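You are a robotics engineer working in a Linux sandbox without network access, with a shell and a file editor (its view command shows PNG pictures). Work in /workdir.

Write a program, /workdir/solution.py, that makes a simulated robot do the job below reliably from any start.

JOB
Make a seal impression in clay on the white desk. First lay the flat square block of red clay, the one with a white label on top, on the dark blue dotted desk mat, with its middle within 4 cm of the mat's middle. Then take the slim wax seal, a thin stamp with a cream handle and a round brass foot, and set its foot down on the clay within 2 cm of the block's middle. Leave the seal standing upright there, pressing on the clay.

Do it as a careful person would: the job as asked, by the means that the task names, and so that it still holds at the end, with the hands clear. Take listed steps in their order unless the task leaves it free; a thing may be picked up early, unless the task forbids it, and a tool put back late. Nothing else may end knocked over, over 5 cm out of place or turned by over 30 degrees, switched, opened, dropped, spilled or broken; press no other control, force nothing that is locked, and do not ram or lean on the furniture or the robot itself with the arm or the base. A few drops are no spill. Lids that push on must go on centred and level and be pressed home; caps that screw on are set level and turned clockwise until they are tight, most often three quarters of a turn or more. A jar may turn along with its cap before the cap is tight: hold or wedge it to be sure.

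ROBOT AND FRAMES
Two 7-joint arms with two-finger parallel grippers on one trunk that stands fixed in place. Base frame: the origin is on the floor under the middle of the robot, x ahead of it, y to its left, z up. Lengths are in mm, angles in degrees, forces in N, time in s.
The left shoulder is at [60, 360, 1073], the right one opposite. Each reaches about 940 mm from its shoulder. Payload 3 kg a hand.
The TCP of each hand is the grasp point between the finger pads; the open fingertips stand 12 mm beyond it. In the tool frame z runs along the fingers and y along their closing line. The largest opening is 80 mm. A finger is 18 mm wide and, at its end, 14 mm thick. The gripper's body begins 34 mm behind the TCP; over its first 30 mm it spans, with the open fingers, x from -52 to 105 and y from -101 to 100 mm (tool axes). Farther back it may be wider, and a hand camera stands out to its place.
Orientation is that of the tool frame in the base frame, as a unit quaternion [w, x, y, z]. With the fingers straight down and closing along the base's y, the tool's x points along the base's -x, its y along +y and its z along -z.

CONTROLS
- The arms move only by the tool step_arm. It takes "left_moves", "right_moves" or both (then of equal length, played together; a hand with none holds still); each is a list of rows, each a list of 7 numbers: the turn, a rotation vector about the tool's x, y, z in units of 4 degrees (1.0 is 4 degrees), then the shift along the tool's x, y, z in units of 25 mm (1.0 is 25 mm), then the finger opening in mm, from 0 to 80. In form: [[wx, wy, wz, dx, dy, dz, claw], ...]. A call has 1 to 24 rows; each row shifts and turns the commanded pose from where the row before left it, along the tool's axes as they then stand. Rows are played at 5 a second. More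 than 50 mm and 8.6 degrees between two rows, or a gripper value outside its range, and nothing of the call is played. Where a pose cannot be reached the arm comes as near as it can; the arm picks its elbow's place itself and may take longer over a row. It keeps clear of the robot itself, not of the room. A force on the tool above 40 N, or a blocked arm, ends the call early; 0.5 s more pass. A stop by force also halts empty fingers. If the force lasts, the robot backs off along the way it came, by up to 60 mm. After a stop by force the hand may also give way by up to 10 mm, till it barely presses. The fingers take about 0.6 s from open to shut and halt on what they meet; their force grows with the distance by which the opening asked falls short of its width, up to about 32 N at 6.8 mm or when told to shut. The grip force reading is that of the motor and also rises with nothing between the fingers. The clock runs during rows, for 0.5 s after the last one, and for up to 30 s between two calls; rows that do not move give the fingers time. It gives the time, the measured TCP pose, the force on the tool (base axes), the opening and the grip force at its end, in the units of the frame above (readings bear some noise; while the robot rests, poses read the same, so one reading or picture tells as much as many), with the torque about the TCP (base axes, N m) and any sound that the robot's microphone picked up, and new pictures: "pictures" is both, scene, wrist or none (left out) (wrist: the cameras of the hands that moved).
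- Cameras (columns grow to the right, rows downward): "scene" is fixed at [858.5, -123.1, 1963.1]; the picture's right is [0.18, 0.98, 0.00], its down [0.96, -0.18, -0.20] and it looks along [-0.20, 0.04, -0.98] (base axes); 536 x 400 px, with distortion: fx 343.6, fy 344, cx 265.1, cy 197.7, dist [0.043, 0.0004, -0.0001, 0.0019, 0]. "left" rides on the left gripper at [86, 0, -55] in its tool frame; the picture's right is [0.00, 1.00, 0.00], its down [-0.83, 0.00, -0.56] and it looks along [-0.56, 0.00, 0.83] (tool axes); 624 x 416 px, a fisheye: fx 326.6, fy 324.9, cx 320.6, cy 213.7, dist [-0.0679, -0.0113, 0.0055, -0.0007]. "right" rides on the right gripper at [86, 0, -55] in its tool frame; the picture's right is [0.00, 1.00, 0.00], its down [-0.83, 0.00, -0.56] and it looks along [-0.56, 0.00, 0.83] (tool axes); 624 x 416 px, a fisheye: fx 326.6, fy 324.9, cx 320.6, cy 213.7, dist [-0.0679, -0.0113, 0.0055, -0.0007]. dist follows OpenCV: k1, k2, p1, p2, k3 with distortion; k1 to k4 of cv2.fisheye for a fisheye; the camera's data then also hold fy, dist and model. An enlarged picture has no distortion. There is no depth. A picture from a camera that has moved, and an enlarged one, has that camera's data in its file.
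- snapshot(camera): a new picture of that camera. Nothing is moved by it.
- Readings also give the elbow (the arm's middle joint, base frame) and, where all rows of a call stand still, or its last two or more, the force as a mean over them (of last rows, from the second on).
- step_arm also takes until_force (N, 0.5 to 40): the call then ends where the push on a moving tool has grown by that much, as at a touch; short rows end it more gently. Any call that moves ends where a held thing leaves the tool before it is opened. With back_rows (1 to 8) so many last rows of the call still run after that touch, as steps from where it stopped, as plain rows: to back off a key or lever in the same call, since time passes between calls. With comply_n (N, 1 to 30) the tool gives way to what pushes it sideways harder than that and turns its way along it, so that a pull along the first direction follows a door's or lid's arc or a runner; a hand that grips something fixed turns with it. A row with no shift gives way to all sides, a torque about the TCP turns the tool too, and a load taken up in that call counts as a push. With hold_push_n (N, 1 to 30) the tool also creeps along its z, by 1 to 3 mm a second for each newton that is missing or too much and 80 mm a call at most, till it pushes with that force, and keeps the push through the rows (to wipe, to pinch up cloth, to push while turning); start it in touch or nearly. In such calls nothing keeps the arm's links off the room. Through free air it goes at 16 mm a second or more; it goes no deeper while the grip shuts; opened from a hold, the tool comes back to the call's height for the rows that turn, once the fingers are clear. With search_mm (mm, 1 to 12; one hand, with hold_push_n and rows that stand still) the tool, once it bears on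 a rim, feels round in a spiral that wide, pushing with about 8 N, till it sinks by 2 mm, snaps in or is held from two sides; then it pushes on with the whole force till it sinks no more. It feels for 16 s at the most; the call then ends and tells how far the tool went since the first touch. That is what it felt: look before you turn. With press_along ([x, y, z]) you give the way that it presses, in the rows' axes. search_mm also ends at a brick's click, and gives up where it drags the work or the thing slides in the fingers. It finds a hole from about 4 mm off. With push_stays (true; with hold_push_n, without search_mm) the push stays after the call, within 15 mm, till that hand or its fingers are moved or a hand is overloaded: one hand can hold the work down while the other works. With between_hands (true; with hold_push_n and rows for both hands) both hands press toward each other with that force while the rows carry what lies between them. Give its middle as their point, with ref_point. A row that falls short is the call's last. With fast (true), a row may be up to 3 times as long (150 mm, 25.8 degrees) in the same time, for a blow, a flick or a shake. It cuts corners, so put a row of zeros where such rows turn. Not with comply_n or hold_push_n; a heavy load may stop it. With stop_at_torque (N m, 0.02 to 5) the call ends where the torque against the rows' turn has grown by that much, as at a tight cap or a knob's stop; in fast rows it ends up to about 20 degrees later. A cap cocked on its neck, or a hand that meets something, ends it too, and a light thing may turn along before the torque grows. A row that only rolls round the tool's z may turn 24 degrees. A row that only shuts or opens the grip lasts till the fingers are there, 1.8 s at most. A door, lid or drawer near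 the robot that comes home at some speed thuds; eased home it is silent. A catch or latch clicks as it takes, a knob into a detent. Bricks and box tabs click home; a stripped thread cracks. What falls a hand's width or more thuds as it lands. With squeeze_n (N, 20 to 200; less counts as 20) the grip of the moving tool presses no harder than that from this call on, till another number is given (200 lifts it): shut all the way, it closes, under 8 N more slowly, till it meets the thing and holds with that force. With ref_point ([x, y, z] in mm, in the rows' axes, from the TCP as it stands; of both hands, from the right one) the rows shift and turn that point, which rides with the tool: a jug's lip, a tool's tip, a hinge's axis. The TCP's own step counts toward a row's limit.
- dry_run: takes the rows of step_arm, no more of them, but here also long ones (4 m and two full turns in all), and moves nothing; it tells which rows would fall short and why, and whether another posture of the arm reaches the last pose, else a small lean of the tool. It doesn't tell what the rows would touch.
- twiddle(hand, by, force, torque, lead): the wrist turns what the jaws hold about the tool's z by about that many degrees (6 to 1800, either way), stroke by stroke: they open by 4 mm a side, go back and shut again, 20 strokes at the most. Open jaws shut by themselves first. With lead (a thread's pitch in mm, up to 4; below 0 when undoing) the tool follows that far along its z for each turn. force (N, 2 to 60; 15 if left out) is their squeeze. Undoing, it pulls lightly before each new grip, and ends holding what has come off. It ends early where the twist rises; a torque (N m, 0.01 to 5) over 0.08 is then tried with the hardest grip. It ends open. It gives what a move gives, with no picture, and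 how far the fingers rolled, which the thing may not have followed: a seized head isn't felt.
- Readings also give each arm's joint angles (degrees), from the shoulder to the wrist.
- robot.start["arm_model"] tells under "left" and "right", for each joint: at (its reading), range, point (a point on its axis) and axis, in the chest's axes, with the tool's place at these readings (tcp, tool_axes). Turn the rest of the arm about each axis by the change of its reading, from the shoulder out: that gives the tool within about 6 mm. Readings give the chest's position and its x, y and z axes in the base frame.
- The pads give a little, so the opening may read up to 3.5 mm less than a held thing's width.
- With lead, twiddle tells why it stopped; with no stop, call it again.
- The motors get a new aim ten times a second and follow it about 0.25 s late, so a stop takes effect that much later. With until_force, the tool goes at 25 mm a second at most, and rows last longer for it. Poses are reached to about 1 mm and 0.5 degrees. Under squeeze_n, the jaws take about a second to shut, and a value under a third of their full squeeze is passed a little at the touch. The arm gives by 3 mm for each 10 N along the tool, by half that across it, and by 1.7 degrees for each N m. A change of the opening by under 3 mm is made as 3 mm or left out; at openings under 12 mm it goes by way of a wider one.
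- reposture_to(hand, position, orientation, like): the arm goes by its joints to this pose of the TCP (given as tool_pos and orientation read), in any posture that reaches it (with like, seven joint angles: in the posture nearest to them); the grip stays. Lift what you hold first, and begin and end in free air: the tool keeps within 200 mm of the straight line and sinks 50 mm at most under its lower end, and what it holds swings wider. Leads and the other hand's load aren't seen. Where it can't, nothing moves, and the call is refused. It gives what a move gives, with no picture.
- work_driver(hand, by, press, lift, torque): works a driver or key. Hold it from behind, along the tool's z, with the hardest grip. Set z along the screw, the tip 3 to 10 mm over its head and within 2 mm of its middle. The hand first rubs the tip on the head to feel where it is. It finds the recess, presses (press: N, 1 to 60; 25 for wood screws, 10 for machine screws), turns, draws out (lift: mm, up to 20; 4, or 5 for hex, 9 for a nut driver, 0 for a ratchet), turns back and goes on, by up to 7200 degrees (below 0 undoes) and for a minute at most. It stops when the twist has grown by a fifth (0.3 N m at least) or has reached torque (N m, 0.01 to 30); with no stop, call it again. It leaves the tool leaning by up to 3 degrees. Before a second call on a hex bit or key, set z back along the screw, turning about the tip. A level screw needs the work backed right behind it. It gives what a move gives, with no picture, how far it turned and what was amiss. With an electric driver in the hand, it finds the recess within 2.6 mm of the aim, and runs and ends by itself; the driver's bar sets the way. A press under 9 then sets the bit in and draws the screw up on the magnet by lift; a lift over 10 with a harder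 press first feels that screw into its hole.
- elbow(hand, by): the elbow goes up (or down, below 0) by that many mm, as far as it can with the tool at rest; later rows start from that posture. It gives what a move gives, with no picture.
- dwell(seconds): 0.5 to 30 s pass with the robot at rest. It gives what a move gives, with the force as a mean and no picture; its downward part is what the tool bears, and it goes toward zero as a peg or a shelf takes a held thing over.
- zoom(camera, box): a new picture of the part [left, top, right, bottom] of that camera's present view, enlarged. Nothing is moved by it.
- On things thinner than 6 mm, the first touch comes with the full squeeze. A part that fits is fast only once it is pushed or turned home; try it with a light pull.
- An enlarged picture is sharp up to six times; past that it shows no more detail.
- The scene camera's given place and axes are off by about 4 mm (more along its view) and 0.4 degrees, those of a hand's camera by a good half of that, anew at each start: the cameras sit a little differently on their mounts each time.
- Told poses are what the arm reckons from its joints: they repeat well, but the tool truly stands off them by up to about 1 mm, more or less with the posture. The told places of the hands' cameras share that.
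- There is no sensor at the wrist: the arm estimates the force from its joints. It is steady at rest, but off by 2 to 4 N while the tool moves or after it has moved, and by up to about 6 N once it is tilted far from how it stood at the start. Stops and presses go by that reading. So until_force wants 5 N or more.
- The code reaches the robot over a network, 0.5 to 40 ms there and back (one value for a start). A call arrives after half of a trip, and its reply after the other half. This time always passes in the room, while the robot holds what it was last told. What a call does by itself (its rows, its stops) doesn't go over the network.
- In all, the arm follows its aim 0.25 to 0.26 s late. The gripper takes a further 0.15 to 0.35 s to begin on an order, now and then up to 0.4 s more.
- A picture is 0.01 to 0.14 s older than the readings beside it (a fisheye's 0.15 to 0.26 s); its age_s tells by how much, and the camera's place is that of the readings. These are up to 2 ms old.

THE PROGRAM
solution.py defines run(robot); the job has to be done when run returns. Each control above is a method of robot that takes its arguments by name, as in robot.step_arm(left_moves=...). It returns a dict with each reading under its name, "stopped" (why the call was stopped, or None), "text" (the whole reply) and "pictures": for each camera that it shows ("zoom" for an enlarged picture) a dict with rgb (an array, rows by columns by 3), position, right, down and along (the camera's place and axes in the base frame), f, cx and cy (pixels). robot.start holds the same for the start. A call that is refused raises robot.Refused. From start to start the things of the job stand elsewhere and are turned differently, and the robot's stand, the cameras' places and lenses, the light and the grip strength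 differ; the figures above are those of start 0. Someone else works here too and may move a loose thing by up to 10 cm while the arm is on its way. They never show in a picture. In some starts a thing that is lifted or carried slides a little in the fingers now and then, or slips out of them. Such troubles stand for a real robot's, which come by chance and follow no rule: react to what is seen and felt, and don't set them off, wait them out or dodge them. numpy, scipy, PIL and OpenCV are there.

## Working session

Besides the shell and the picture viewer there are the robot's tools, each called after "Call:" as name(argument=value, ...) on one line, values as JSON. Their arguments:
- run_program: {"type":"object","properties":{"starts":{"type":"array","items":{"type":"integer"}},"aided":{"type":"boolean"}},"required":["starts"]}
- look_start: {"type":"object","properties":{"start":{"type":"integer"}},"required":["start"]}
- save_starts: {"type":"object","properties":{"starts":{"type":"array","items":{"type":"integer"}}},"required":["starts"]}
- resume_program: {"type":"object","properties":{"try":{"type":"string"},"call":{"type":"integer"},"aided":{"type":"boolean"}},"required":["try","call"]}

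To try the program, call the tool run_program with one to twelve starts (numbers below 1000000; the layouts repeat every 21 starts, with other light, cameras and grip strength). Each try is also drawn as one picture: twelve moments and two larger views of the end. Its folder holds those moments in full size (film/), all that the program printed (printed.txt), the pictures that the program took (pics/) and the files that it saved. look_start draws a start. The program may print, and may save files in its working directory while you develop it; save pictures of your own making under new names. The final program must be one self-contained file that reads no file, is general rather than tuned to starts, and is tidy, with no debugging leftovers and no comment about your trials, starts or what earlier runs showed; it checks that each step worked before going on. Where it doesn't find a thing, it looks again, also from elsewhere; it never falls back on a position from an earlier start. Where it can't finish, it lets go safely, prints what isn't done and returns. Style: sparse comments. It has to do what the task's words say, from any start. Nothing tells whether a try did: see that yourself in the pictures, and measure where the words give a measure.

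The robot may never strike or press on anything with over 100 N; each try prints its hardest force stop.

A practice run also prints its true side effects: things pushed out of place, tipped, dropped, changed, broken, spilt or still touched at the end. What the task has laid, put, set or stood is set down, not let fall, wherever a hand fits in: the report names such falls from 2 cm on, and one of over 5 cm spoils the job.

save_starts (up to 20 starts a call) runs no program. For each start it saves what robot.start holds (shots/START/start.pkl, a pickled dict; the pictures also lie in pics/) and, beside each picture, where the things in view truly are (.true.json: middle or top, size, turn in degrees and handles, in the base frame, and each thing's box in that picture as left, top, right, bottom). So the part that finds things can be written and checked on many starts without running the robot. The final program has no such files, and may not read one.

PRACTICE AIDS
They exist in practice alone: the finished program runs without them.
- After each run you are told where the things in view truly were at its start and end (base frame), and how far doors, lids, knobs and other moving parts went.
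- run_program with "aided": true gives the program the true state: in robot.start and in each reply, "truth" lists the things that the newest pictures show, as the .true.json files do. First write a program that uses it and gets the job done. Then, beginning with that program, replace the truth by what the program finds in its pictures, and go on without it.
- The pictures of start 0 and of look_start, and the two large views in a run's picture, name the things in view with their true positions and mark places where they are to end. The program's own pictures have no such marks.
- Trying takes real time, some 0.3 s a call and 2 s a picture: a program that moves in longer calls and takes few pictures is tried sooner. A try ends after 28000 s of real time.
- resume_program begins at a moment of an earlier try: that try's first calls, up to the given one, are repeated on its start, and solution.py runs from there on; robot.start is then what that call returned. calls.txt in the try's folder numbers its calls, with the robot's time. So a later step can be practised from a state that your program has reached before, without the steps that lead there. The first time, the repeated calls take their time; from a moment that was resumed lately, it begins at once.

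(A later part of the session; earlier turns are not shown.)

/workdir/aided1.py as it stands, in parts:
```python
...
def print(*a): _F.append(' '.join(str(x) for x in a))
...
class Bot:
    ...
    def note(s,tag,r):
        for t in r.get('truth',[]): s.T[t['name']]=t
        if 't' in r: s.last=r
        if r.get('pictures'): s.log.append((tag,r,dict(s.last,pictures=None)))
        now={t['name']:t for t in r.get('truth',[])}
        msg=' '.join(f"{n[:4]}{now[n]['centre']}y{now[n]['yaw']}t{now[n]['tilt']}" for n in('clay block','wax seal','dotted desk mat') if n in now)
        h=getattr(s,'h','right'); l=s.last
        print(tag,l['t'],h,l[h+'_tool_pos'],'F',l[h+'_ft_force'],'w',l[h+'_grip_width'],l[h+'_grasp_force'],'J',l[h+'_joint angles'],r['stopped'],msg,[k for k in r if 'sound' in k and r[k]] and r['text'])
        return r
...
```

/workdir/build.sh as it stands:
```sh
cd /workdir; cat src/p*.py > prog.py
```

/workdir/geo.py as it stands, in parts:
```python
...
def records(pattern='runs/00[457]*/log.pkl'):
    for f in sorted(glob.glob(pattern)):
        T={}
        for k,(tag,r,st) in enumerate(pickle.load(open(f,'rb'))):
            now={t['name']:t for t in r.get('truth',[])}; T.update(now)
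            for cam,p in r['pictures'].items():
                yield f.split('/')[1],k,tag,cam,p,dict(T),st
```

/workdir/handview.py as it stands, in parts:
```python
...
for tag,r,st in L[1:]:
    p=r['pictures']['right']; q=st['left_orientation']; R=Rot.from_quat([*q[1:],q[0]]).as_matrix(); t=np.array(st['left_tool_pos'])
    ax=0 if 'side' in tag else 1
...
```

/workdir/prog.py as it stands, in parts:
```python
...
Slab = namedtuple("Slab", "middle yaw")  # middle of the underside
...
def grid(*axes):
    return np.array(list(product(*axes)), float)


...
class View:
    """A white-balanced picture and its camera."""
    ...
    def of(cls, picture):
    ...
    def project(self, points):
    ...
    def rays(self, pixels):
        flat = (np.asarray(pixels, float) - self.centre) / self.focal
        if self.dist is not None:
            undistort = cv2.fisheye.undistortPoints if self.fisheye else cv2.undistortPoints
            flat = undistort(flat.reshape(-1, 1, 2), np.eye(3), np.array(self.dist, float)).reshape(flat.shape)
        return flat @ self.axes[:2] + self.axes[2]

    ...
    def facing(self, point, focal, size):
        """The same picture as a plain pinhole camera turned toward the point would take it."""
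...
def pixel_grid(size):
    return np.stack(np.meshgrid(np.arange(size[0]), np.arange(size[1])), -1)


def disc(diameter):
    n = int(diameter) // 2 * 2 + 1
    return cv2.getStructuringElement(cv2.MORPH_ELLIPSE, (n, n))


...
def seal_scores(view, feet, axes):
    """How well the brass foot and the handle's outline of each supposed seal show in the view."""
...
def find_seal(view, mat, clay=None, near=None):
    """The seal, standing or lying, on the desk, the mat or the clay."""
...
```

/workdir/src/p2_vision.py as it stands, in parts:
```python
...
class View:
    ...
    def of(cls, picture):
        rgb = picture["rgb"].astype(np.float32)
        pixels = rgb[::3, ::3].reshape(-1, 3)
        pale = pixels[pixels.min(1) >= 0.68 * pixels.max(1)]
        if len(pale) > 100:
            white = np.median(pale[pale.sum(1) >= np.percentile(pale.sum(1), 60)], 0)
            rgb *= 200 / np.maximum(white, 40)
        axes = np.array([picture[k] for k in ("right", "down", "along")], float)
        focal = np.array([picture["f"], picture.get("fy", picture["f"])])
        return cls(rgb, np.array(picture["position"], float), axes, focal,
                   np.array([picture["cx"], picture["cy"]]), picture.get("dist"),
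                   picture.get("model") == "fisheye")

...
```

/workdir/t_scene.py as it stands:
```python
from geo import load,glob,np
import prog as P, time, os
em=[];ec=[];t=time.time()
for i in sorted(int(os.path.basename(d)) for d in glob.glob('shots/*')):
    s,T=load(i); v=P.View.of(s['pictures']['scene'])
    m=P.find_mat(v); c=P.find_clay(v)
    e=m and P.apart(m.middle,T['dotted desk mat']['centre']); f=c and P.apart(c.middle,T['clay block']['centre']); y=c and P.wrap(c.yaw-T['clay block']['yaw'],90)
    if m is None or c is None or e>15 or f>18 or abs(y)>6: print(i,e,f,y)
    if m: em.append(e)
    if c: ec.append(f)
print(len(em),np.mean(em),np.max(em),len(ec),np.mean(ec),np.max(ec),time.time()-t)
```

View /workdir/view/m.png

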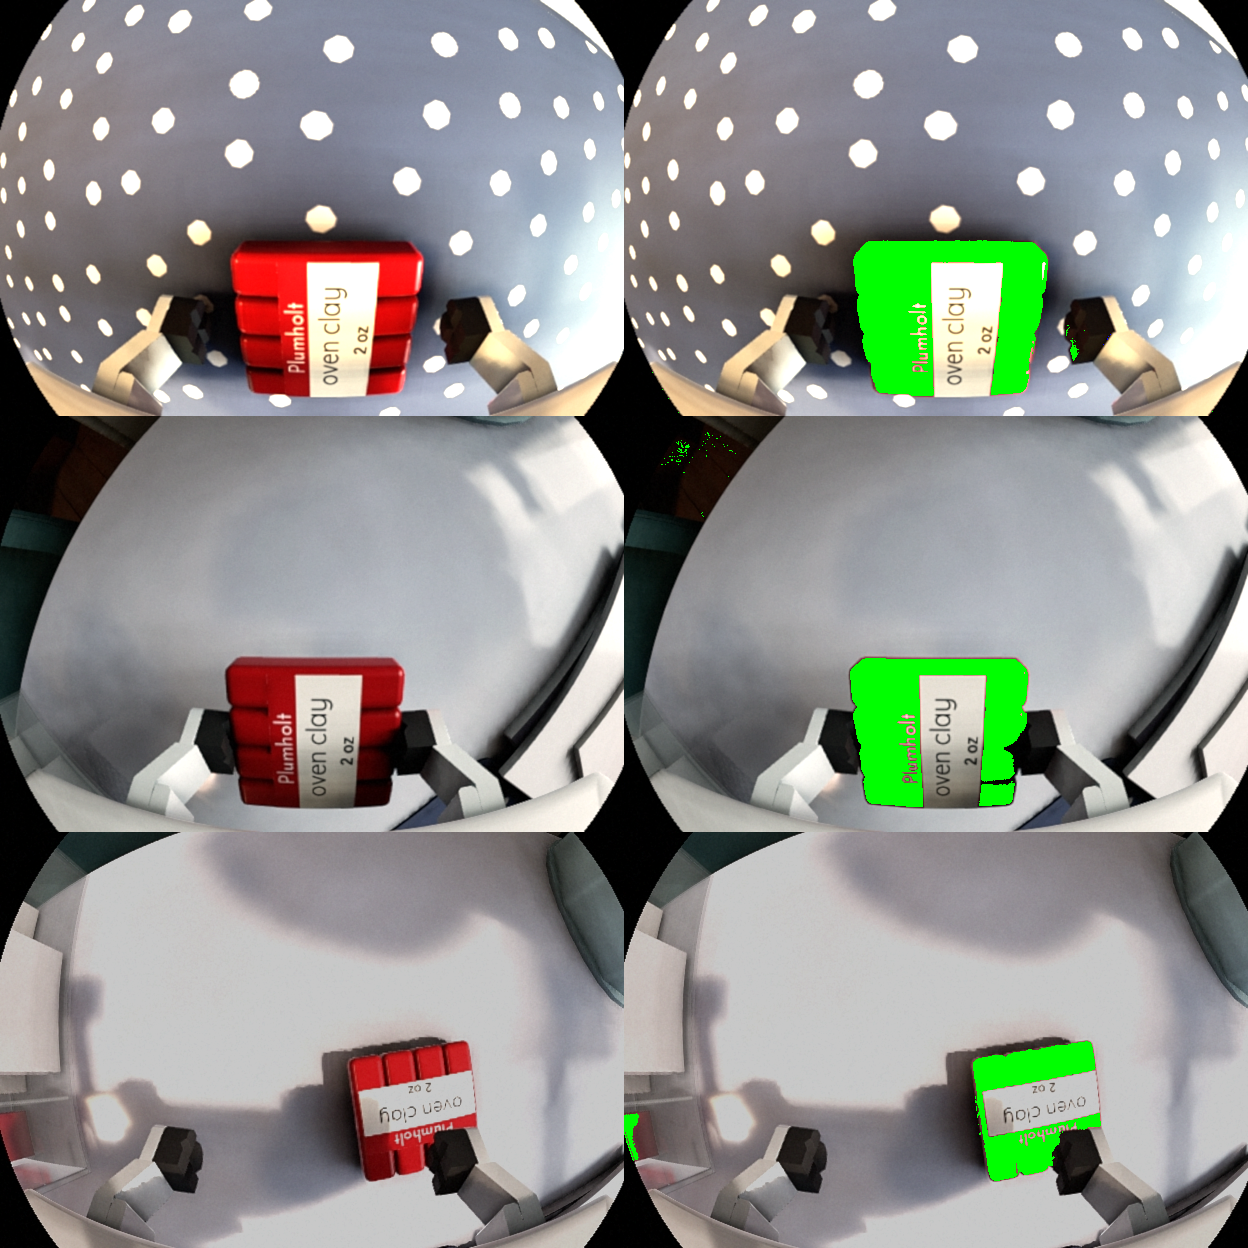

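```bash
cd /workdir && cat > t_wb.py <<'E'
from geo import *
import collections
res=collections.defaultdict(list)
for run,k,tag,cam,p,T,st in records():
    rgb=p['rgb'].astype(np.float32)
    px=rgb[::3,::3].reshape(-1,3); pale=px[px.min(1)>=0.68*px.max(1)]
    w=np.median(pale[pale.sum(1)>=np.percentile(pale.sum(1),60)],0)
    w2=np.median(pale[pale.sum(1)>=np.percentile(pale.sum(1),93)],0)
    res[cam,tag].append([w[0]/w[1],w[2]/w[1],w[1],w2[0]/w2[1],w2[2]/w2[1],w2[1]])
np.set_printoptions(suppress=True,linewidth=200)
for k,v in sorted(res.items()): v=np.array(v); print(k,len(v),v.min(0).round(2),v.max(0).round(2))
E
python t_wb.py; cat > t_seal.py <<'E'
from geo import *
import prog as P, time, collections,sys
res=collections.defaultdict(list)
t=time.time()
for run,k,tag,cam,p,T,st in records():
    if not(cam=='left' and tag in('slook','spre','sdown','sopen','saway','lsearch') or tag in('zseal','zleft','zend')): continue
    c=T['clay block']; m=T['dotted desk mat']; mat=P.Slab(np.array([*m['centre'][:2],750.]),0.)
    s=T['wax seal']; v=P.View.of(p); true=np.array(s['centre'])-[0,0,40]
    f=P.find_seal(v,mat,P.Slab(np.array(c['centre'])-[0,0,8],c['yaw']))
    if f is None: print(run,k,tag,'None',true,s['tilt']); continue
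    e=f.foot-true; sc=P.seal_scores(v,f.foot[None],f.axis[None])[0]
    res[tag].append([*e,sc])
    if np.linalg.norm(e)>(4 if cam=='left' else 22) or f.axis[2]<0.9: print(run,k,tag,e.round(1),f.axis.round(1),s['tilt'],round(sc,2))
for k,v in res.items(): v=np.array(v); print(k,len(v),v.mean(0).round(1),v.std(0).round(1),np.abs(v).max(0).round(1),v[:,3].min().round(2))
print(time.time()-t)
E
python t_seal.py
```

```text
('left', 'lsearch') 6 [  0.97   1.   210.     0.97   1.   219.  ] [  1.01   1.03 254.     1.01   1.01 255.  ]
('left', 'saway') 14 [  0.96   0.98 178.     1.     0.98 210.  ] [  1.04   1.03 255.     1.03   1.01 255.  ]
('left', 'scarry') 28 [  0.93   0.97 156.     0.98   0.97 195.  ] [  1.06   1.08 255.     1.05   1.02 255.  ]
('left', 'sdown') 14 [  0.93   0.95 173.     0.97   0.96 192.  ] [  1.06   1.05 254.     1.06   1.03 255.  ]
('left', 'slift') 14 [  0.94   0.96 167.     0.97   0.96 202.  ] [  1.06   1.04 254.     1.06   1.04 255.  ]
('left', 'slook') 14 [  0.96   0.95 178.     0.97   0.96 205.  ] [  1.07   1.03 255.     1.07   1.03 255.  ]
('left', 'sopen') 14 [  0.94   0.99 166.     0.98   0.98 208.  ] [  1.02   1.07 255.     1.05   1.02 255.  ]
('left', 'spre') 14 [  0.97   0.96 175.     0.97   0.98 196.  ] [  1.06   1.04 255.     1.07   1.04 255.  ]
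('left', 'sset') 14 [  0.94   0.98 153.     0.99   0.97 203.  ] [  1.02   1.08 254.     1.05   1.02 255.  ]
('left', 'sshut') 14 [  0.93   0.95 176.     0.97   0.96 191.  ] [  1.06   1.04 255.     1.07   1.04 255.  ]
('left', 'start') 21 [  0.97   0.98 182.     0.99   0.98 200.  ] [  1.06   1.04 255.     1.04   1.01 255.  ]
('right', 'again') 6 [  0.95   0.97 167.     0.94   0.98 198.  ] [  1.04   1.04 247.     1.03   1.04 255.  ]
('right', 'away') 12 [  0.92   0.98 133.     0.94   0.97 213.  ] [  1.03   1.14 253.     1.04   1.02 255.  ]
('right', 'carry') 26 [  0.9    0.99 136.     0.93   0.97 202.  ] [  1.03   1.14 254.     1.04   1.05 255.  ]
('right', 'down') 18 [  0.86   0.97 150.     0.9    0.97 177.  ] [  1.05   1.15 253.     1.04   1.07 255.  ]
('right', 'drag') 1 [  0.95   1.05 220.     0.95   1.02 250.  ] [  0.95   1.05 220.     0.95   1.02 250.  ]
('right', 'dragplain') 5 [  1.02   0.97 173.     1.01   0.94 211.  ] [  1.05   1.02 233.     1.03   1.01 252.  ]
('right', 'hover') 18 [  0.95   0.97 159.     0.93   0.97 193.  ] [  1.05   1.05 254.     1.04   1.04 255.  ]
('right', 'lift') 18 [  0.87   0.99 172.     0.9    1.   194.  ] [  1.04   1.14 247.     1.03   1.05 255.  ]
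('right', 'look') 25 [  0.91   1.   172.     0.92   0.99 188.  ] [  1.03   1.07 255.     1.02   1.05 255.  ]
('right', 'off') 6 [  0.95   0.98 168.     0.94   0.98 202.  ] [  1.04   1.05 254.     1.04   1.02 255.  ]
('right', 'open') 12 [  0.91   0.98 112.     0.93   0.97 201.  ] [  1.05   1.16 247.     1.04   1.03 255.  ]
('right', 'pre') 24 [  0.86   0.99 150.     0.89   0.99 179.  ] [  1.03   1.14 255.     1.02   1.06 255.  ]
('right', 'set') 12 [  0.92   0.98 118.     0.93   0.96 208.  ] [  1.04   1.17 254.     1.04   1.04 255.  ]
('right', 'shut') 18 [  0.86   0.97 166.     0.91   0.96 197.  ] [  1.06   1.16 254.     1.04   1.07 255.  ]
('right', 'start') 21 [  0.95   0.94 184.     0.96   0.96 213.  ] [  1.04   1.04 255.     1.03   1.01 255.  ]
('right', 'survey') 30 [  0.94   0.97 147.     0.95   0.97 194.  ] [  1.05   1.04 250.     1.04   1.03 255.  ]
('right', 'touch') 6 [  0.95   0.97 158.     0.94   0.97 193.  ] [  1.06   1.04 238.     1.03   1.03 250.  ]
('scene', 'lsearch') 6 [  0.97   0.95 187.     0.97   0.95 233.  ] [  1.13   1.03 221.     1.05   1.03 253.  ]
('scene', 'park') 28 [  0.97   0.95 182.     0.97   0.95 221.  ] [  1.13   1.04 234.     1.04   1.02 255.  ]
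('scene', 'start') 21 [  0.97   0.95 192.     0.97   0.95 227.  ] [  1.14   1.03 233.     1.04   1.03 255.  ]
('zoom', 'zend') 11 [  0.89   0.99  83.     0.98   0.95 218.  ] [  1.02   1.25 254.     1.04   1.03 255.  ]
('zoom', 'zleft') 12 [  0.98   0.97 190.     1.     0.93 221.  ] [  1.08   1.04 241.     1.08   1.03 252.  ]
('zoom', 'zseal') 12 [  0.99   0.93 177.     0.99   0.92 186.  ] [  1.08   1.05 236.     1.08   1.05 255.  ]
004_start0 14 slook [ 4.7 -5.3  0. ] [0. 0. 1.] 0 1.49
004_start0 15 spre [ 4.9 -4.1  0. ] [0. 0. 1.] 0 1.52
004_start0 16 sdown [ 4.6 -3.9  0. ] [0. 0. 1.] 0 1.63
004_start0 22 sopen [ 0.8 -5.   0. ] [0. 0. 1.] 0 1.69
004_start0 23 saway [ 0.9 -5.1  0. ] [0. 0. 1.] 0 1.63
004_start1 12 slook [ 5.4 -1.3  0. ] [0. 0. 1.] 0 1.56
004_start1 13 spre [7.7 0.2 0. ] [0. 0. 1.] 0 1.62
004_start1 21 saway [ 3.5 -3.7  0. ] [0. 0. 1.] 0 1.6
005_start10 30 saway [-3.6  2.4  0. ] [0. 0. 1.] 0 1.57
005_start10 32 zend None [ 775. -113.  753.] 0
005_start11 14 slook [6.9 0.1 0. ] [0. 0. 1.] 0 1.3
005_start12 16 slook [ 5.8 -0.1  0. ] [0. 0. 1.] 0 1.3
005_start2 14 slook [7.7 1.5 0. ] [0. 0. 1.] 0 1.64
005_start2 15 spre [7.7 0.2 0. ] [0. 0. 1.] 0 1.7
005_start2 16 sdown [ 5.6 -0.2  0. ] [0. 0. 1.] 0 1.7
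005_start2 22 sopen [ 5.4 -2.7  0. ] [0. 0. 1.] 0 1.64
005_start3 16 sdown [-4.5 -0.7  0. ] [0. 0. 1.] 0 1.7
005_start3 22 sopen [-4.4  1.7  0. ] [0. 0. 1.] 2 1.66
005_start4 32 zend None [ 740. -169.  753.] 0
005_start7 16 slook [-4.2  1.   0. ] [0. 0. 1.] 0 1.59
005_start9 14 slook [ 4.7 -3.3  0. ] [0. 0. 1.] 0 1.47
007_start14 1 lsearch [-9.3  2.6  0. ] [0. 0. 1.] 0 1.2
007_start17 1 lsearch [1.3 5.  0. ] [0. 0. 1.] 0 1.41
007_start18 1 lsearch [2.3 7.9 0. ] [0. 0. 1.] 0 1.28
007_start2 1 lsearch [5.1 4.3 0. ] [0. 0. 1.] 0 1.48
slook 14 [ 2.8 -1.4  0.   1.5] [3.2 1.9 0.  0.1] [7.7 5.3 0.  1.7] 1.25
spre 14 [ 2.3 -1.2  0.   1.6] [2.8 1.2 0.  0.1] [7.7 4.1 0.  1.7] 1.32
sdown 14 [ 0.5 -0.9  0.   1.7] [2.6 1.3 0.  0.1] [5.6 3.9 0.  1.8] 1.56
sopen 14 [ 0.3 -1.1  0.   1.7] [2.3 1.7 0.  0.1] [5.4 5.  0.  1.8] 1.61
saway 14 [-0.6 -0.6  0.   1.7] [2.3 1.9 0.  0.1] [3.8 5.1 0.  1.8] 1.57
zseal 12 [-1.8 -0.4  0.   1.4] [6.5 3.1 0.  0.1] [14.   6.5  0.   1.5] 1.25
zleft 12 [-1.8 -0.9  0.   1.4] [6.5 3.  0.  0.1] [14.3  5.7  0.   1.6] 1.24
zend 9 [-4.  -0.   0.   1.2] [7.9 4.6 0.  0.2] [19.6  6.9  0.   1.5] 0.99
lsearch 6 [-0.3  3.5  0.   1.4] [4.8 2.7 0.  0.1] [9.3 7.9 0.  1.6] 1.2
12.991517782211304
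```

```bash
cd /workdir && sed -i 's/np.percentile(pale.sum(1), 60)/np.percentile(pale.sum(1), 90)/' src/p2_vision.py && sh build.sh && python t_scene.py && python t_seal.py | tail -22; cat sweep.py; ls runs/007_start1/ runs/007_start1/pics; cat reach.py | head -40
```

```text
5 16.399687284650415 17.387542189514708 -2.0120087359758543
6 22.04238315617107 20.497505819881606 0.05251746103527921
13 None 3.1091902539319642 0.29616420318041037
14 17.653854088327762 11.953853537372986 0.042876303202021404
25 None 7.629582659257194 -0.440145185941077
26 17.45996865379352 16.45760941201603 -1.0753456192769306
28 None 11.54964049111316 1.5668995142253834
36 None 9.714035460174381 0.4356449817049679
36 8.132247145981113 22.04238315617107 40 7.268562450716348 20.497505819881606 11.572702407836914
005_start2 15 spre [7.6 0.1 0. ] [0. 0. 1.] 0 1.69
005_start2 16 sdown [ 5.6 -0.2  0. ] [0. 0. 1.] 0 1.7
005_start2 22 sopen [ 5.3 -2.7  0. ] [0. 0. 1.] 0 1.65
005_start3 16 sdown [-4.5 -0.7  0. ] [0. 0. 1.] 0 1.7
005_start3 22 sopen [-4.4  1.7  0. ] [0. 0. 1.] 2 1.66
005_start4 32 zend None [ 740. -169.  753.] 0
005_start7 16 slook [-4.2  0.9  0. ] [0. 0. 1.] 0 1.58
005_start9 14 slook [ 4.6 -3.3  0. ] [0. 0. 1.] 0 1.47
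007_start14 1 lsearch [-9.1  2.7  0. ] [0. 0. 1.] 0 1.2
007_start17 1 lsearch [1.3 5.2 0. ] [0. 0. 1.] 0 1.41
007_start18 1 lsearch [2.3 7.9 0. ] [0. 0. 1.] 0 1.29
007_start2 1 lsearch [5.  4.3 0. ] [0. 0. 1.] 0 1.47
slook 14 [ 2.8 -1.4  0.   1.5] [3.2 1.9 0.  0.1] [7.7 5.3 0.  1.7] 1.25
spre 14 [ 2.4 -1.2  0.   1.6] [2.7 1.2 0.  0.1] [7.7 4.1 0.  1.7] 1.33
sdown 14 [ 0.5 -0.9  0.   1.7] [2.6 1.3 0.  0.1] [5.6 3.9 0.  1.8] 1.54
sopen 14 [ 0.3 -1.1  0.   1.7] [2.3 1.7 0.  0.1] [5.3 5.  0.  1.8] 1.6
saway 14 [-0.6 -0.6  0.   1.7] [2.3 1.9 0.  0.1] [3.9 5.2 0.  1.8] 1.56
zseal 12 [-1.7 -0.4  0.   1.4] [6.5 3.1 0.  0.1] [14.   6.5  0.   1.5] 1.24
zleft 12 [-1.8 -0.9  0.   1.4] [6.5 3.1 0.  0.1] [14.3  5.9  0.   1.6] 1.24
zend 9 [-3.2  1.2  0.   1.3] [7.2 5.3 0.  0.1] [19.5  9.4  0.   1.5] 1.2
lsearch 6 [-0.3  3.5  0.   1.4] [4.7 2.7 0.  0.1] [9.1 7.9 0.  1.6] 1.2
14.079063653945923
from geo import *
S=[load(i) for i in range(40)]
ims=[]
for z in [752,800,850,880,910,950,1000,1100,1180]:
    acc=0;w=0
    for s,T in S:
        m=T['dotted desk mat']['centre']
        im=ortho(s['pictures']['scene'],m[0]+50,m[0]+500,m[1]-750,m[1]+100,z,1.6).astype(np.float32)
        v=(im.sum(2)>0)[...,None]
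        acc=acc+im*v; w=w+v
    im=(acc/np.maximum(w,1)).astype(np.uint8)[:,:,::-1].copy()
    for x in range(100,500,100): cv2.putText(im,str(x),(0,int((500-x)/1.6)),0,.4,(0,255,255)); cv2.line(im,(0,int((500-x)/1.6)),(12,int((500-x)/1.6)),(0,255,255))
    for y in range(-700,100,100): cv2.putText(im,str(y),(int((100-y)/1.6),278),0,.4,(0,255,255)); cv2.line(im,(int((100-y)/1.6),260),(int((100-y)/1.6),282),(0,255,255))
    cv2.putText(im,str(z),(40,20),0,.7,(0,0,255),2)
    ims.append(im)
cv2.imwrite('view/sw.png',np.vstack([np.hstack(ims[k:k+3]) for k in (0,3,6)]))
for i,(s,T) in enumerate(S[:21]):
    m=np.array(T['dotted desk mat']['centre']); c=np.array(T['clay block']['centre']); print(i,c,(c-m)[:2],T['clay block']['yaw']%90,(np.array(T['wax seal']['centre'])-m)[:2])
runs/007_start1/:
calls.txt
film
film.png
log.pkl
log.txt
pics
printed.txt
solution.py

runs/007_start1/pics:
000_left.json
000_left.png
000_right.json
000_right.png
000_scene.json
000_scene.png
001_left.json
001_left.png
001_scene.json
001_scene.png
005_right.json
005_right.png
006_right.json
006_right.png
007_right.json
007_right.png
008_right.json
008_right.png
010_right.json
010_right.png
011_right.json
011_right.png
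012_right.json
012_right.png
015_right.json
015_right.png
016_right.json
016_right.png
017_right.json
017_right.png
018_right.json
018_right.png
019_right.json
019_right.png
from geo import *
from scipy.spatial.transform import Rotation as Rot
def wrist(p,z,S):
    c=p-207*z; d=S-c; d=d-z*(d@z); w=c+88*d/np.linalg.norm(d); return w
S=np.array([60,-360,1073.])
for i in range(21):
    s,T=load(i); c=np.array(T['clay block']['centre']); yaw=T['clay block']['yaw']
    rad=np.degrees(np.arctan2(*(c-S)[1::-1]))
    out=[]
    a0=(yaw-rad+45)%90-45
    for a in (a0,a0-90*np.sign(a0)):
      o=[]
      for mis,off in((0,0),(0,10),(10,10),(15,14)):
        h=np.radians(rad+np.sign(a)*max(abs(a)-mis,0)); u=np.array([np.cos(h),np.sin(h),0])
        best=None
        for t in np.arange(0,70,1.):
            z=u*np.sin(np.radians(t))-[0,0,np.cos(np.radians(t))]
            p=c-u*off; p[2]=750+2+12*np.cos(np.radians(t))+9*np.sin(np.radians(t))
            if np.linalg.norm(wrist(p,z,S)-S)<=712: best=t;break
        o.append(best)
      out.append((round(a),o))
    print(i,c[:2],round(np.linalg.norm(c-S)),out)
S=np.array([60,360,1073.])
for i in range(21):
    s,T=load(i); c=np.array(T['wax seal']['centre']); c[2]=812
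    u=c-S;u[2]=0;u/=np.linalg.norm(u)
    for t in np.arange(0,70,1.):
        z=u*np.sin(np.radians(t))-[0,0,np.cos(np.radians(t))]
        if np.linalg.norm(wrist(c,z,S)-S)<=712: break
    print(i,c,t,end=' | ')
```

```bash
cd /workdir && python - <<'E'
from geo import *
ims=[]
for run,k,tag,cam,p,T,st in records('runs/007*/log.pkl'):
    if tag=='survey' and run[-2:] in('t1','t8','18') and k in(2,3,4,5): ims.append(cv2.resize(p['rgb'][...,::-1],(480,320)))
cv2.imwrite('view/m.png',np.vstack([np.hstack(ims[i:i+4]) for i in range(0,12,4)]))
E
```

```text
(no output)
```

View /workdir/view/m.png

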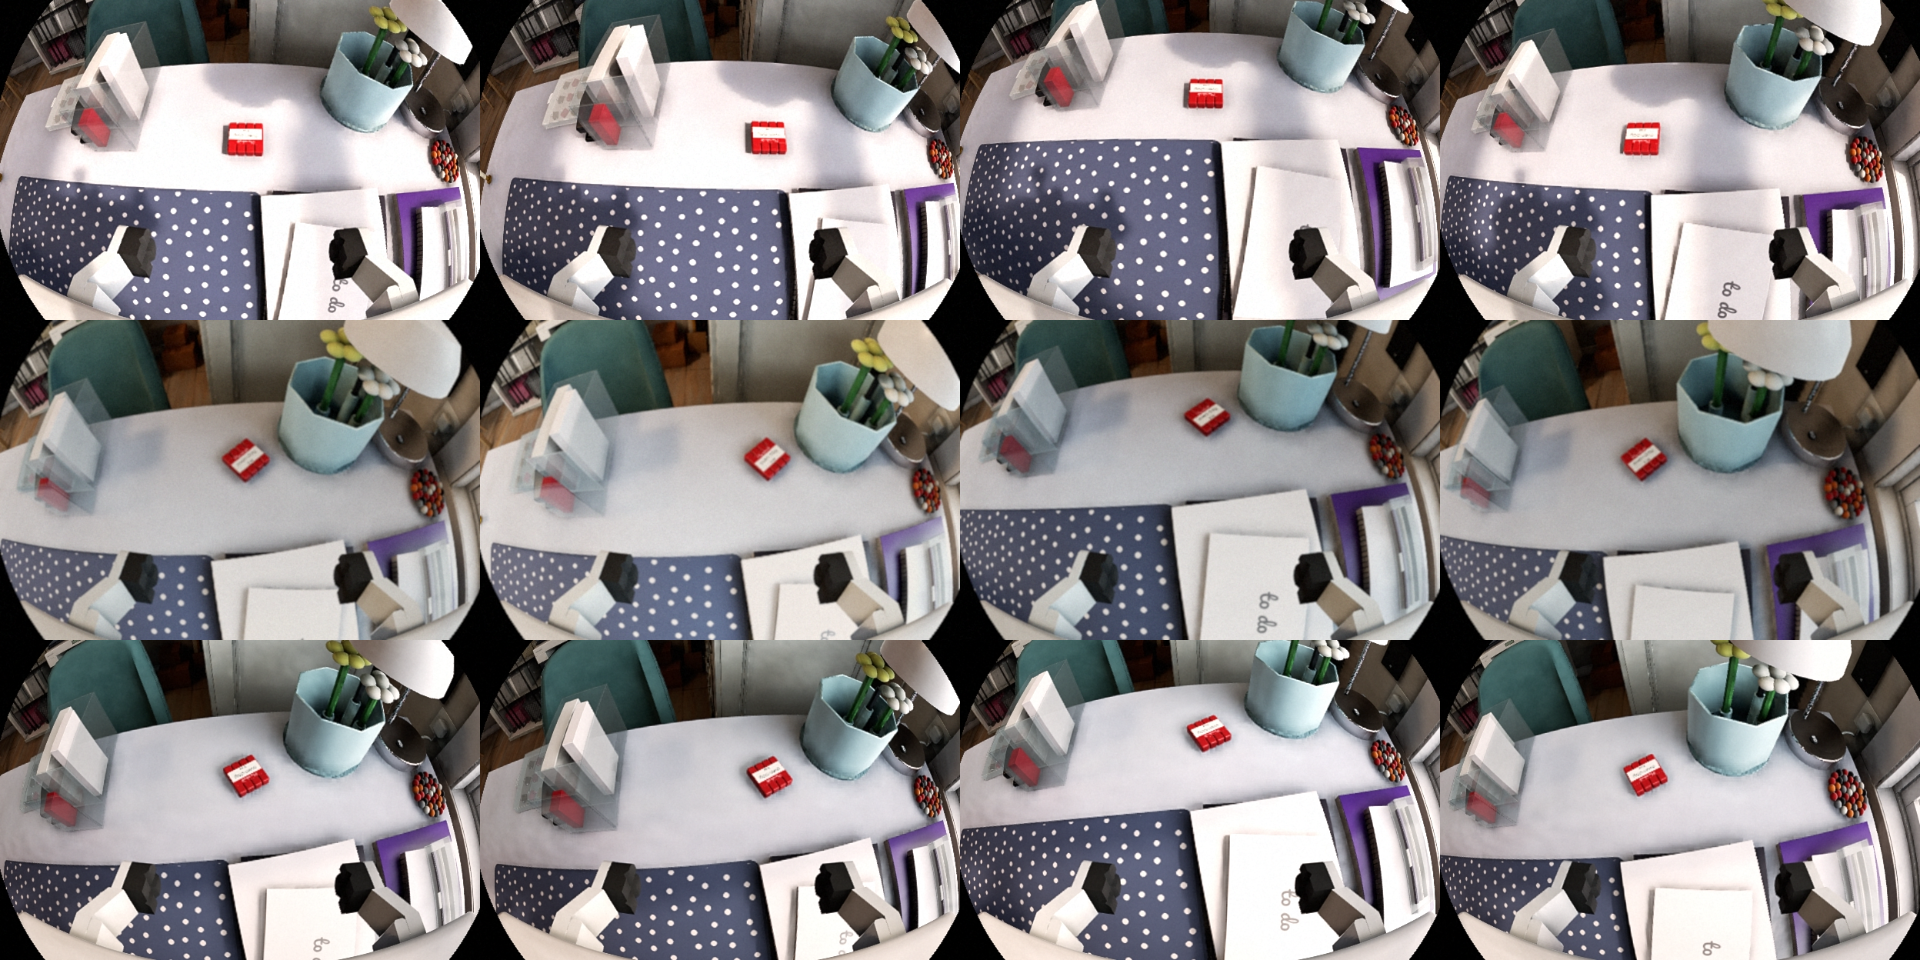

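```bash
cd /workdir && cat > src/p3_room.py <<'E'


# ---------------------------------------------------------------- obstacles

def edge_points(views, target):
    """Places of the edges that the first view shows, from their parallax in the other views."""
    focal, size, window = 270.0, (700, 480), (7, 7)
    way = target - views[0].position
    flats = [v.facing(v.position + way, focal, size) for v in views]
    first = flats[0]
    details, usable = [], []
    for flat in flats:
        shade = np.sqrt(flat.rgb + 8)
        details.append(cv2.GaussianBlur(shade, (0, 0), 0.8) - cv2.GaussianBlur(shade, (0, 0), 2.5))
        usable.append(cv2.erode(np.float32(flat.rgb.max(-1) > 0), disc(13)))
    edges = cv2.Canny(np.uint8(np.clip(cv2.GaussianBlur(first.rgb, (0, 0), 0.9), 0, 255)), 12, 30, L2gradient=True)
    rows, columns = np.nonzero(edges * usable[0])

    def local(a, b):
        return cv2.blur(a * b, window)[rows, columns].sum(-1)

    nearness = np.linspace(1 / 2500, 1 / 140, 150)
    own = local(details[0], details[0])
    match = np.full((len(flats) - 1, len(nearness), len(rows)), np.nan, np.float32)
    for (k, flat), (n, near) in product(enumerate(flats[1:]), enumerate(nearness)):
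        x, y, z = first.axes @ (first.position - flat.position) * near
        shift = (first.centre * z + focal * np.array([x, y])) / (1 + z)
        warp = np.c_[np.eye(2) / (1 + z), shift]
        other, seen = (cv2.warpAffine(image[k + 1], warp, size, flags=cv2.INTER_LINEAR | cv2.WARP_INVERSE_MAP)
                       for image in (details, usable))
        alike = local(details[0], other) / np.sqrt(own * local(other, other) + 1e-8)
        match[k, n] = np.where(seen[rows, columns] > 0.99, alike, np.nan)
    score = np.nan_to_num(match, nan=0.6).mean(0)
    best = np.clip(score.argmax(0), 1, len(nearness) - 2)
    before, peak, after = (score[best + d, np.arange(len(best))] for d in (-1, 0, 1))
    rival = np.where(np.abs(np.arange(len(nearness))[:, None] - best) > 3, score, -1).max(0)
    sure = (peak > 0.8) & (peak - rival > 0.1) & (best > 1) & (best < len(nearness) - 2)
    exact = best + 0.5 * (before - after) / np.minimum(before - 2 * peak + after, -1e-6)
    depth = 1 / np.interp(exact, np.arange(len(nearness)), nearness)
    return (first.position + first.rays(np.c_[columns, rows]) * depth[:, None])[sure]
E
sh build.sh; cat > t_stereo.py <<'E'
from geo import *
import prog as P, time, collections,sys,pickle
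from scipy.spatial.transform import Rotation as Rot
import matplotlib; matplotlib.use('Agg'); import matplotlib.pyplot as plt
V=collections.defaultdict(list); TT={}
def mask(v,st,h='right'):
    q=st[h+'_orientation']; R=Rot.from_quat([*q[1:],q[0]]).as_matrix(); p=np.array(st[h+'_tool_pos']); w=st[h+'_grip_width']/2
    for s in(-1,1):
        for box in (((-12,12),(w-2,w+16),(-8,14)),((-13,13),(w-2,w+30),(-36,-8))):
            pts=P.grid(*box)*[1,s,1]
            cv2.fillConvexPoly(v.rgb,cv2.convexHull(np.int32(v.project(p+pts@R.T))),(0,0,0))
    for y in range(-110,110,20):
        pts=P.grid((-22,24),(y,y+20),(-33,-45)); cv2.fillConvexPoly(v.rgb,cv2.convexHull(np.int32(v.project(p+pts@R.T))),(0,0,0))
    v.rgb[np.hypot(*np.moveaxis(P.pixel_grid((624,416))-v.centre,-1,0))>318]=0
for run,k,tag,cam,p,T,st in records('runs/007*/log.pkl'):
    if tag=='survey':
        v=P.View.of(p); v.rgb=np.maximum(v.rgb,1); mask(v,st); V[run].append(v); TT[run]=T
cv2.imwrite('view/m2.png',V[run][0].rgb[...,::-1])
fig,ax=plt.subplots(2,3,figsize=(19,12)); out={}
for a,(run,vs) in zip(ax.flat,V.items()):
    t=time.time(); c=np.array(TT[run]['clay block']['centre']); m=np.array(TT[run]['dotted desk mat']['centre'])
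    pts=np.concatenate([P.edge_points(vs[i:]+vs[:i],c) for i in (0,2,3)]); out[run]=(pts,c,m)
    pts=pts[pts[:,2]>735]; pts=pts[np.argsort(pts[:,2])]; q=pts-[m[0],m[1],750]
    print(run,len(pts),time.time()-t)
    a.scatter(-q[:,1],q[:,0],c=np.sqrt(np.maximum(q[:,2],0)),s=3,cmap='nipy_spectral',vmin=0,vmax=20); a.set_xlim(-100,700); a.set_ylim(-150,500); a.set_title(run); a.set_aspect(1)
plt.tight_layout(); plt.savefig('view/m.png',dpi=90); pickle.dump(out,open('view/pts.pkl','wb'))
E
python t_stereo.py
```

```text
Traceback (most recent call last):
  File "/workdir/t_stereo.py", line 4, in <module>
    import matplotlib; matplotlib.use('Agg'); import matplotlib.pyplot as plt
    ^^^^^^^^^^^^^^^^^
ModuleNotFoundError: No module named 'matplotlib'
```

View /workdir/view/m.png

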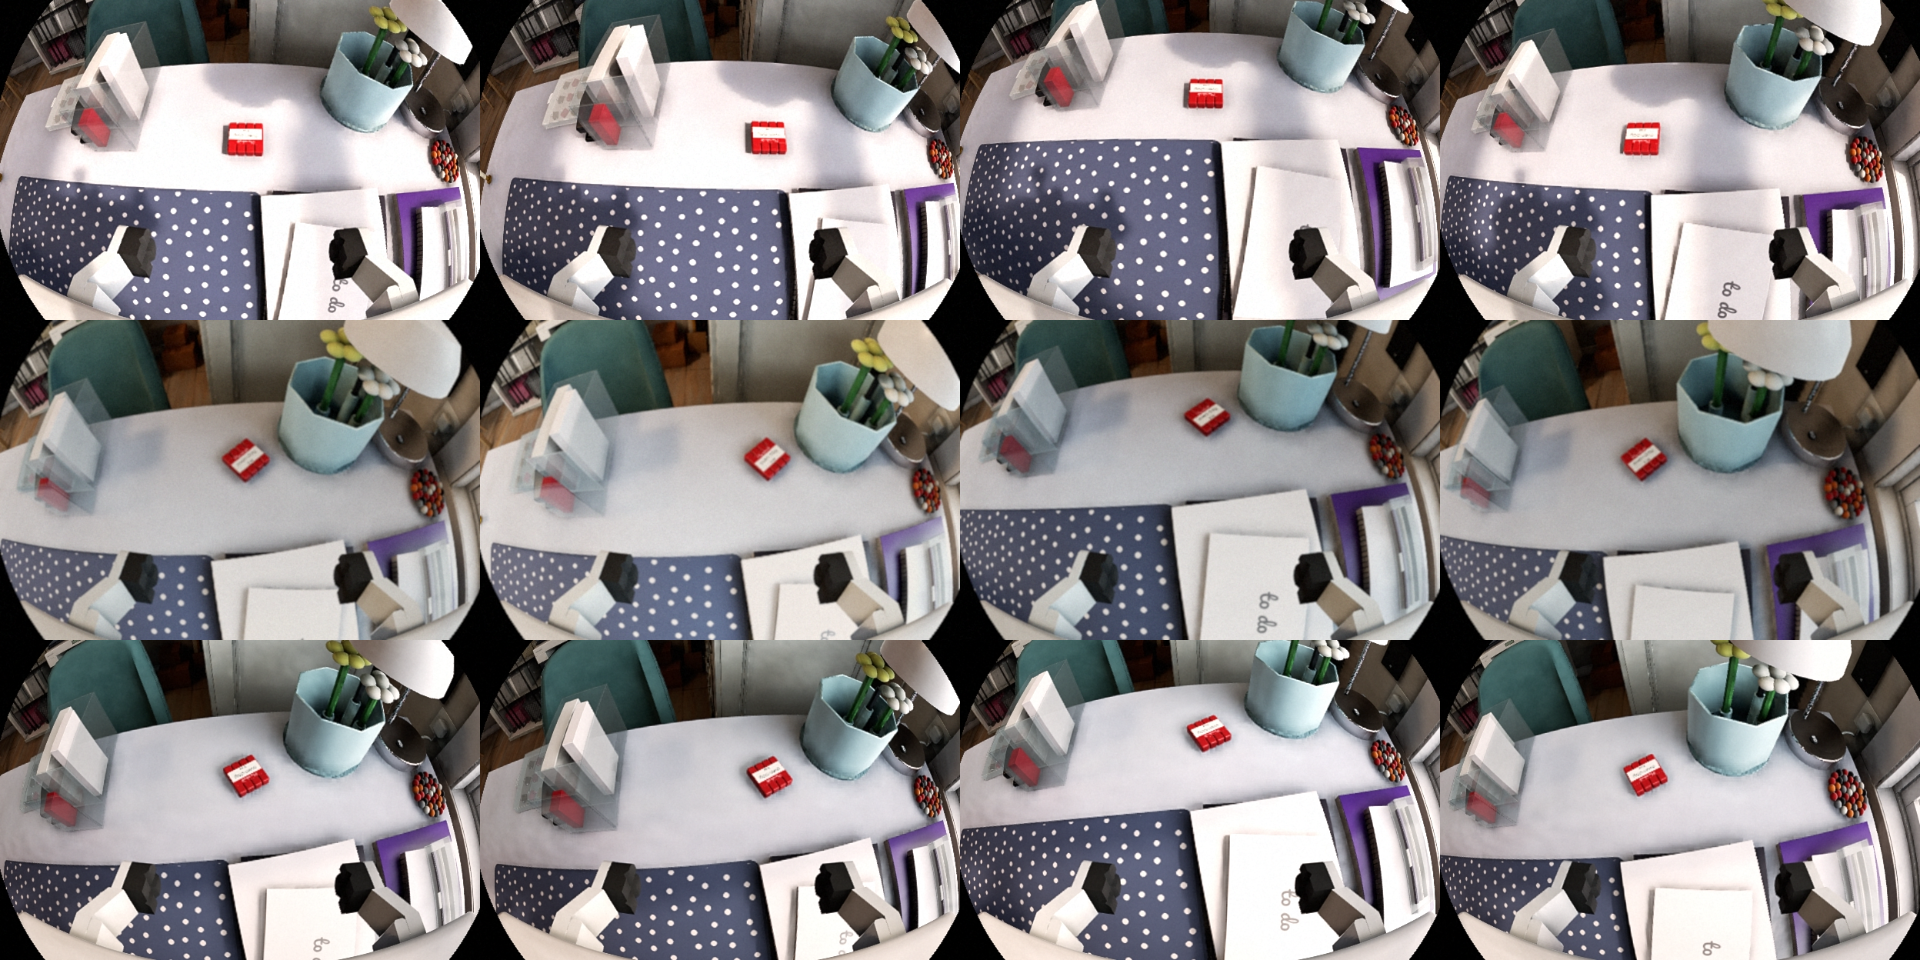

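```bash
cd /workdir && cat > plot.py <<'E'
import numpy as np, cv2
def colour(h):
    return np.array([(90,90,90),(255,120,0),(0,200,0),(0,255,255),(0,0,255),(255,0,255),(255,255,255)],np.uint8)[np.digitize(h,[8,14,45,100,180,250])]
def plan(pts,m,title,s=1.4):
    im=np.zeros((int(650/s),int(800/s),3),np.uint8)
    for x in range(-100,501,100): cv2.line(im,(0,int((500-x)/s)),(999,int((500-x)/s)),(35,35,35))
    for y in range(-700,101,100): cv2.line(im,(int((100-y)/s),0),(int((100-y)/s),999),(35,35,35))
    pts=pts[np.argsort(pts[:,2])]; q=pts-[m[0],m[1],750]
    r=((500-q[:,0])/s).astype(int); c=((100-q[:,1])/s).astype(int); ok=(r>0)&(r<im.shape[0]-1)&(c>0)&(c<im.shape[1]-1)&(q[:,2]>-15)
    for a in(0,1):
        for b in(0,1): im[r[ok]+a,c[ok]+b]=colour(q[ok,2])
    cv2.putText(im,title,(3,14),0,0.45,(0,255,255),1); return im
def sheet(ims,n,out='view/m.png'):
    ims=list(ims)
    while len(ims)%n: ims.append(ims[0]*0)
    cv2.imwrite(out,np.vstack([np.hstack(ims[i:i+n]) for i in range(0,len(ims),n)]))
E
python - <<'E'
s=open('/workdir/t_stereo.py').read()
s=s.replace("import matplotlib; matplotlib.use('Agg'); import matplotlib.pyplot as plt","import plot")
s=s[:s.index('fig,ax')]+'''out={}; ims=[]
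for run,vs in V.items():
    t=time.time(); c=np.array(TT[run]['clay block']['centre']); m=np.array(TT[run]['dotted desk mat']['centre'])
    pts=np.concatenate([P.edge_points(vs[i:]+vs[:i],c) for i in (0,2,3)]); out[run]=(pts,c,m)
    print(run,len(pts),time.time()-t); ims.append(plot.plan(pts,m,run))
plot.sheet(ims,3); pickle.dump(out,open('view/pts.pkl','wb'))
'''
open('/workdir/t_stereo.py','w').write(s)
E
python t_stereo.py
```

```text
007_start1 10709 14.64700984954834
007_start14 11095 15.378674268722534
007_start17 2185 14.257458925247192
007_start18 10725 13.466291427612305
007_start2 12980 13.882611274719238
007_start8 10805 13.7863290309906[ WARN:0@0.672] global loadsave.cpp:1063 imwrite_ Unsupported depth image for selected encoder is fallbacked to CV_8U.
```

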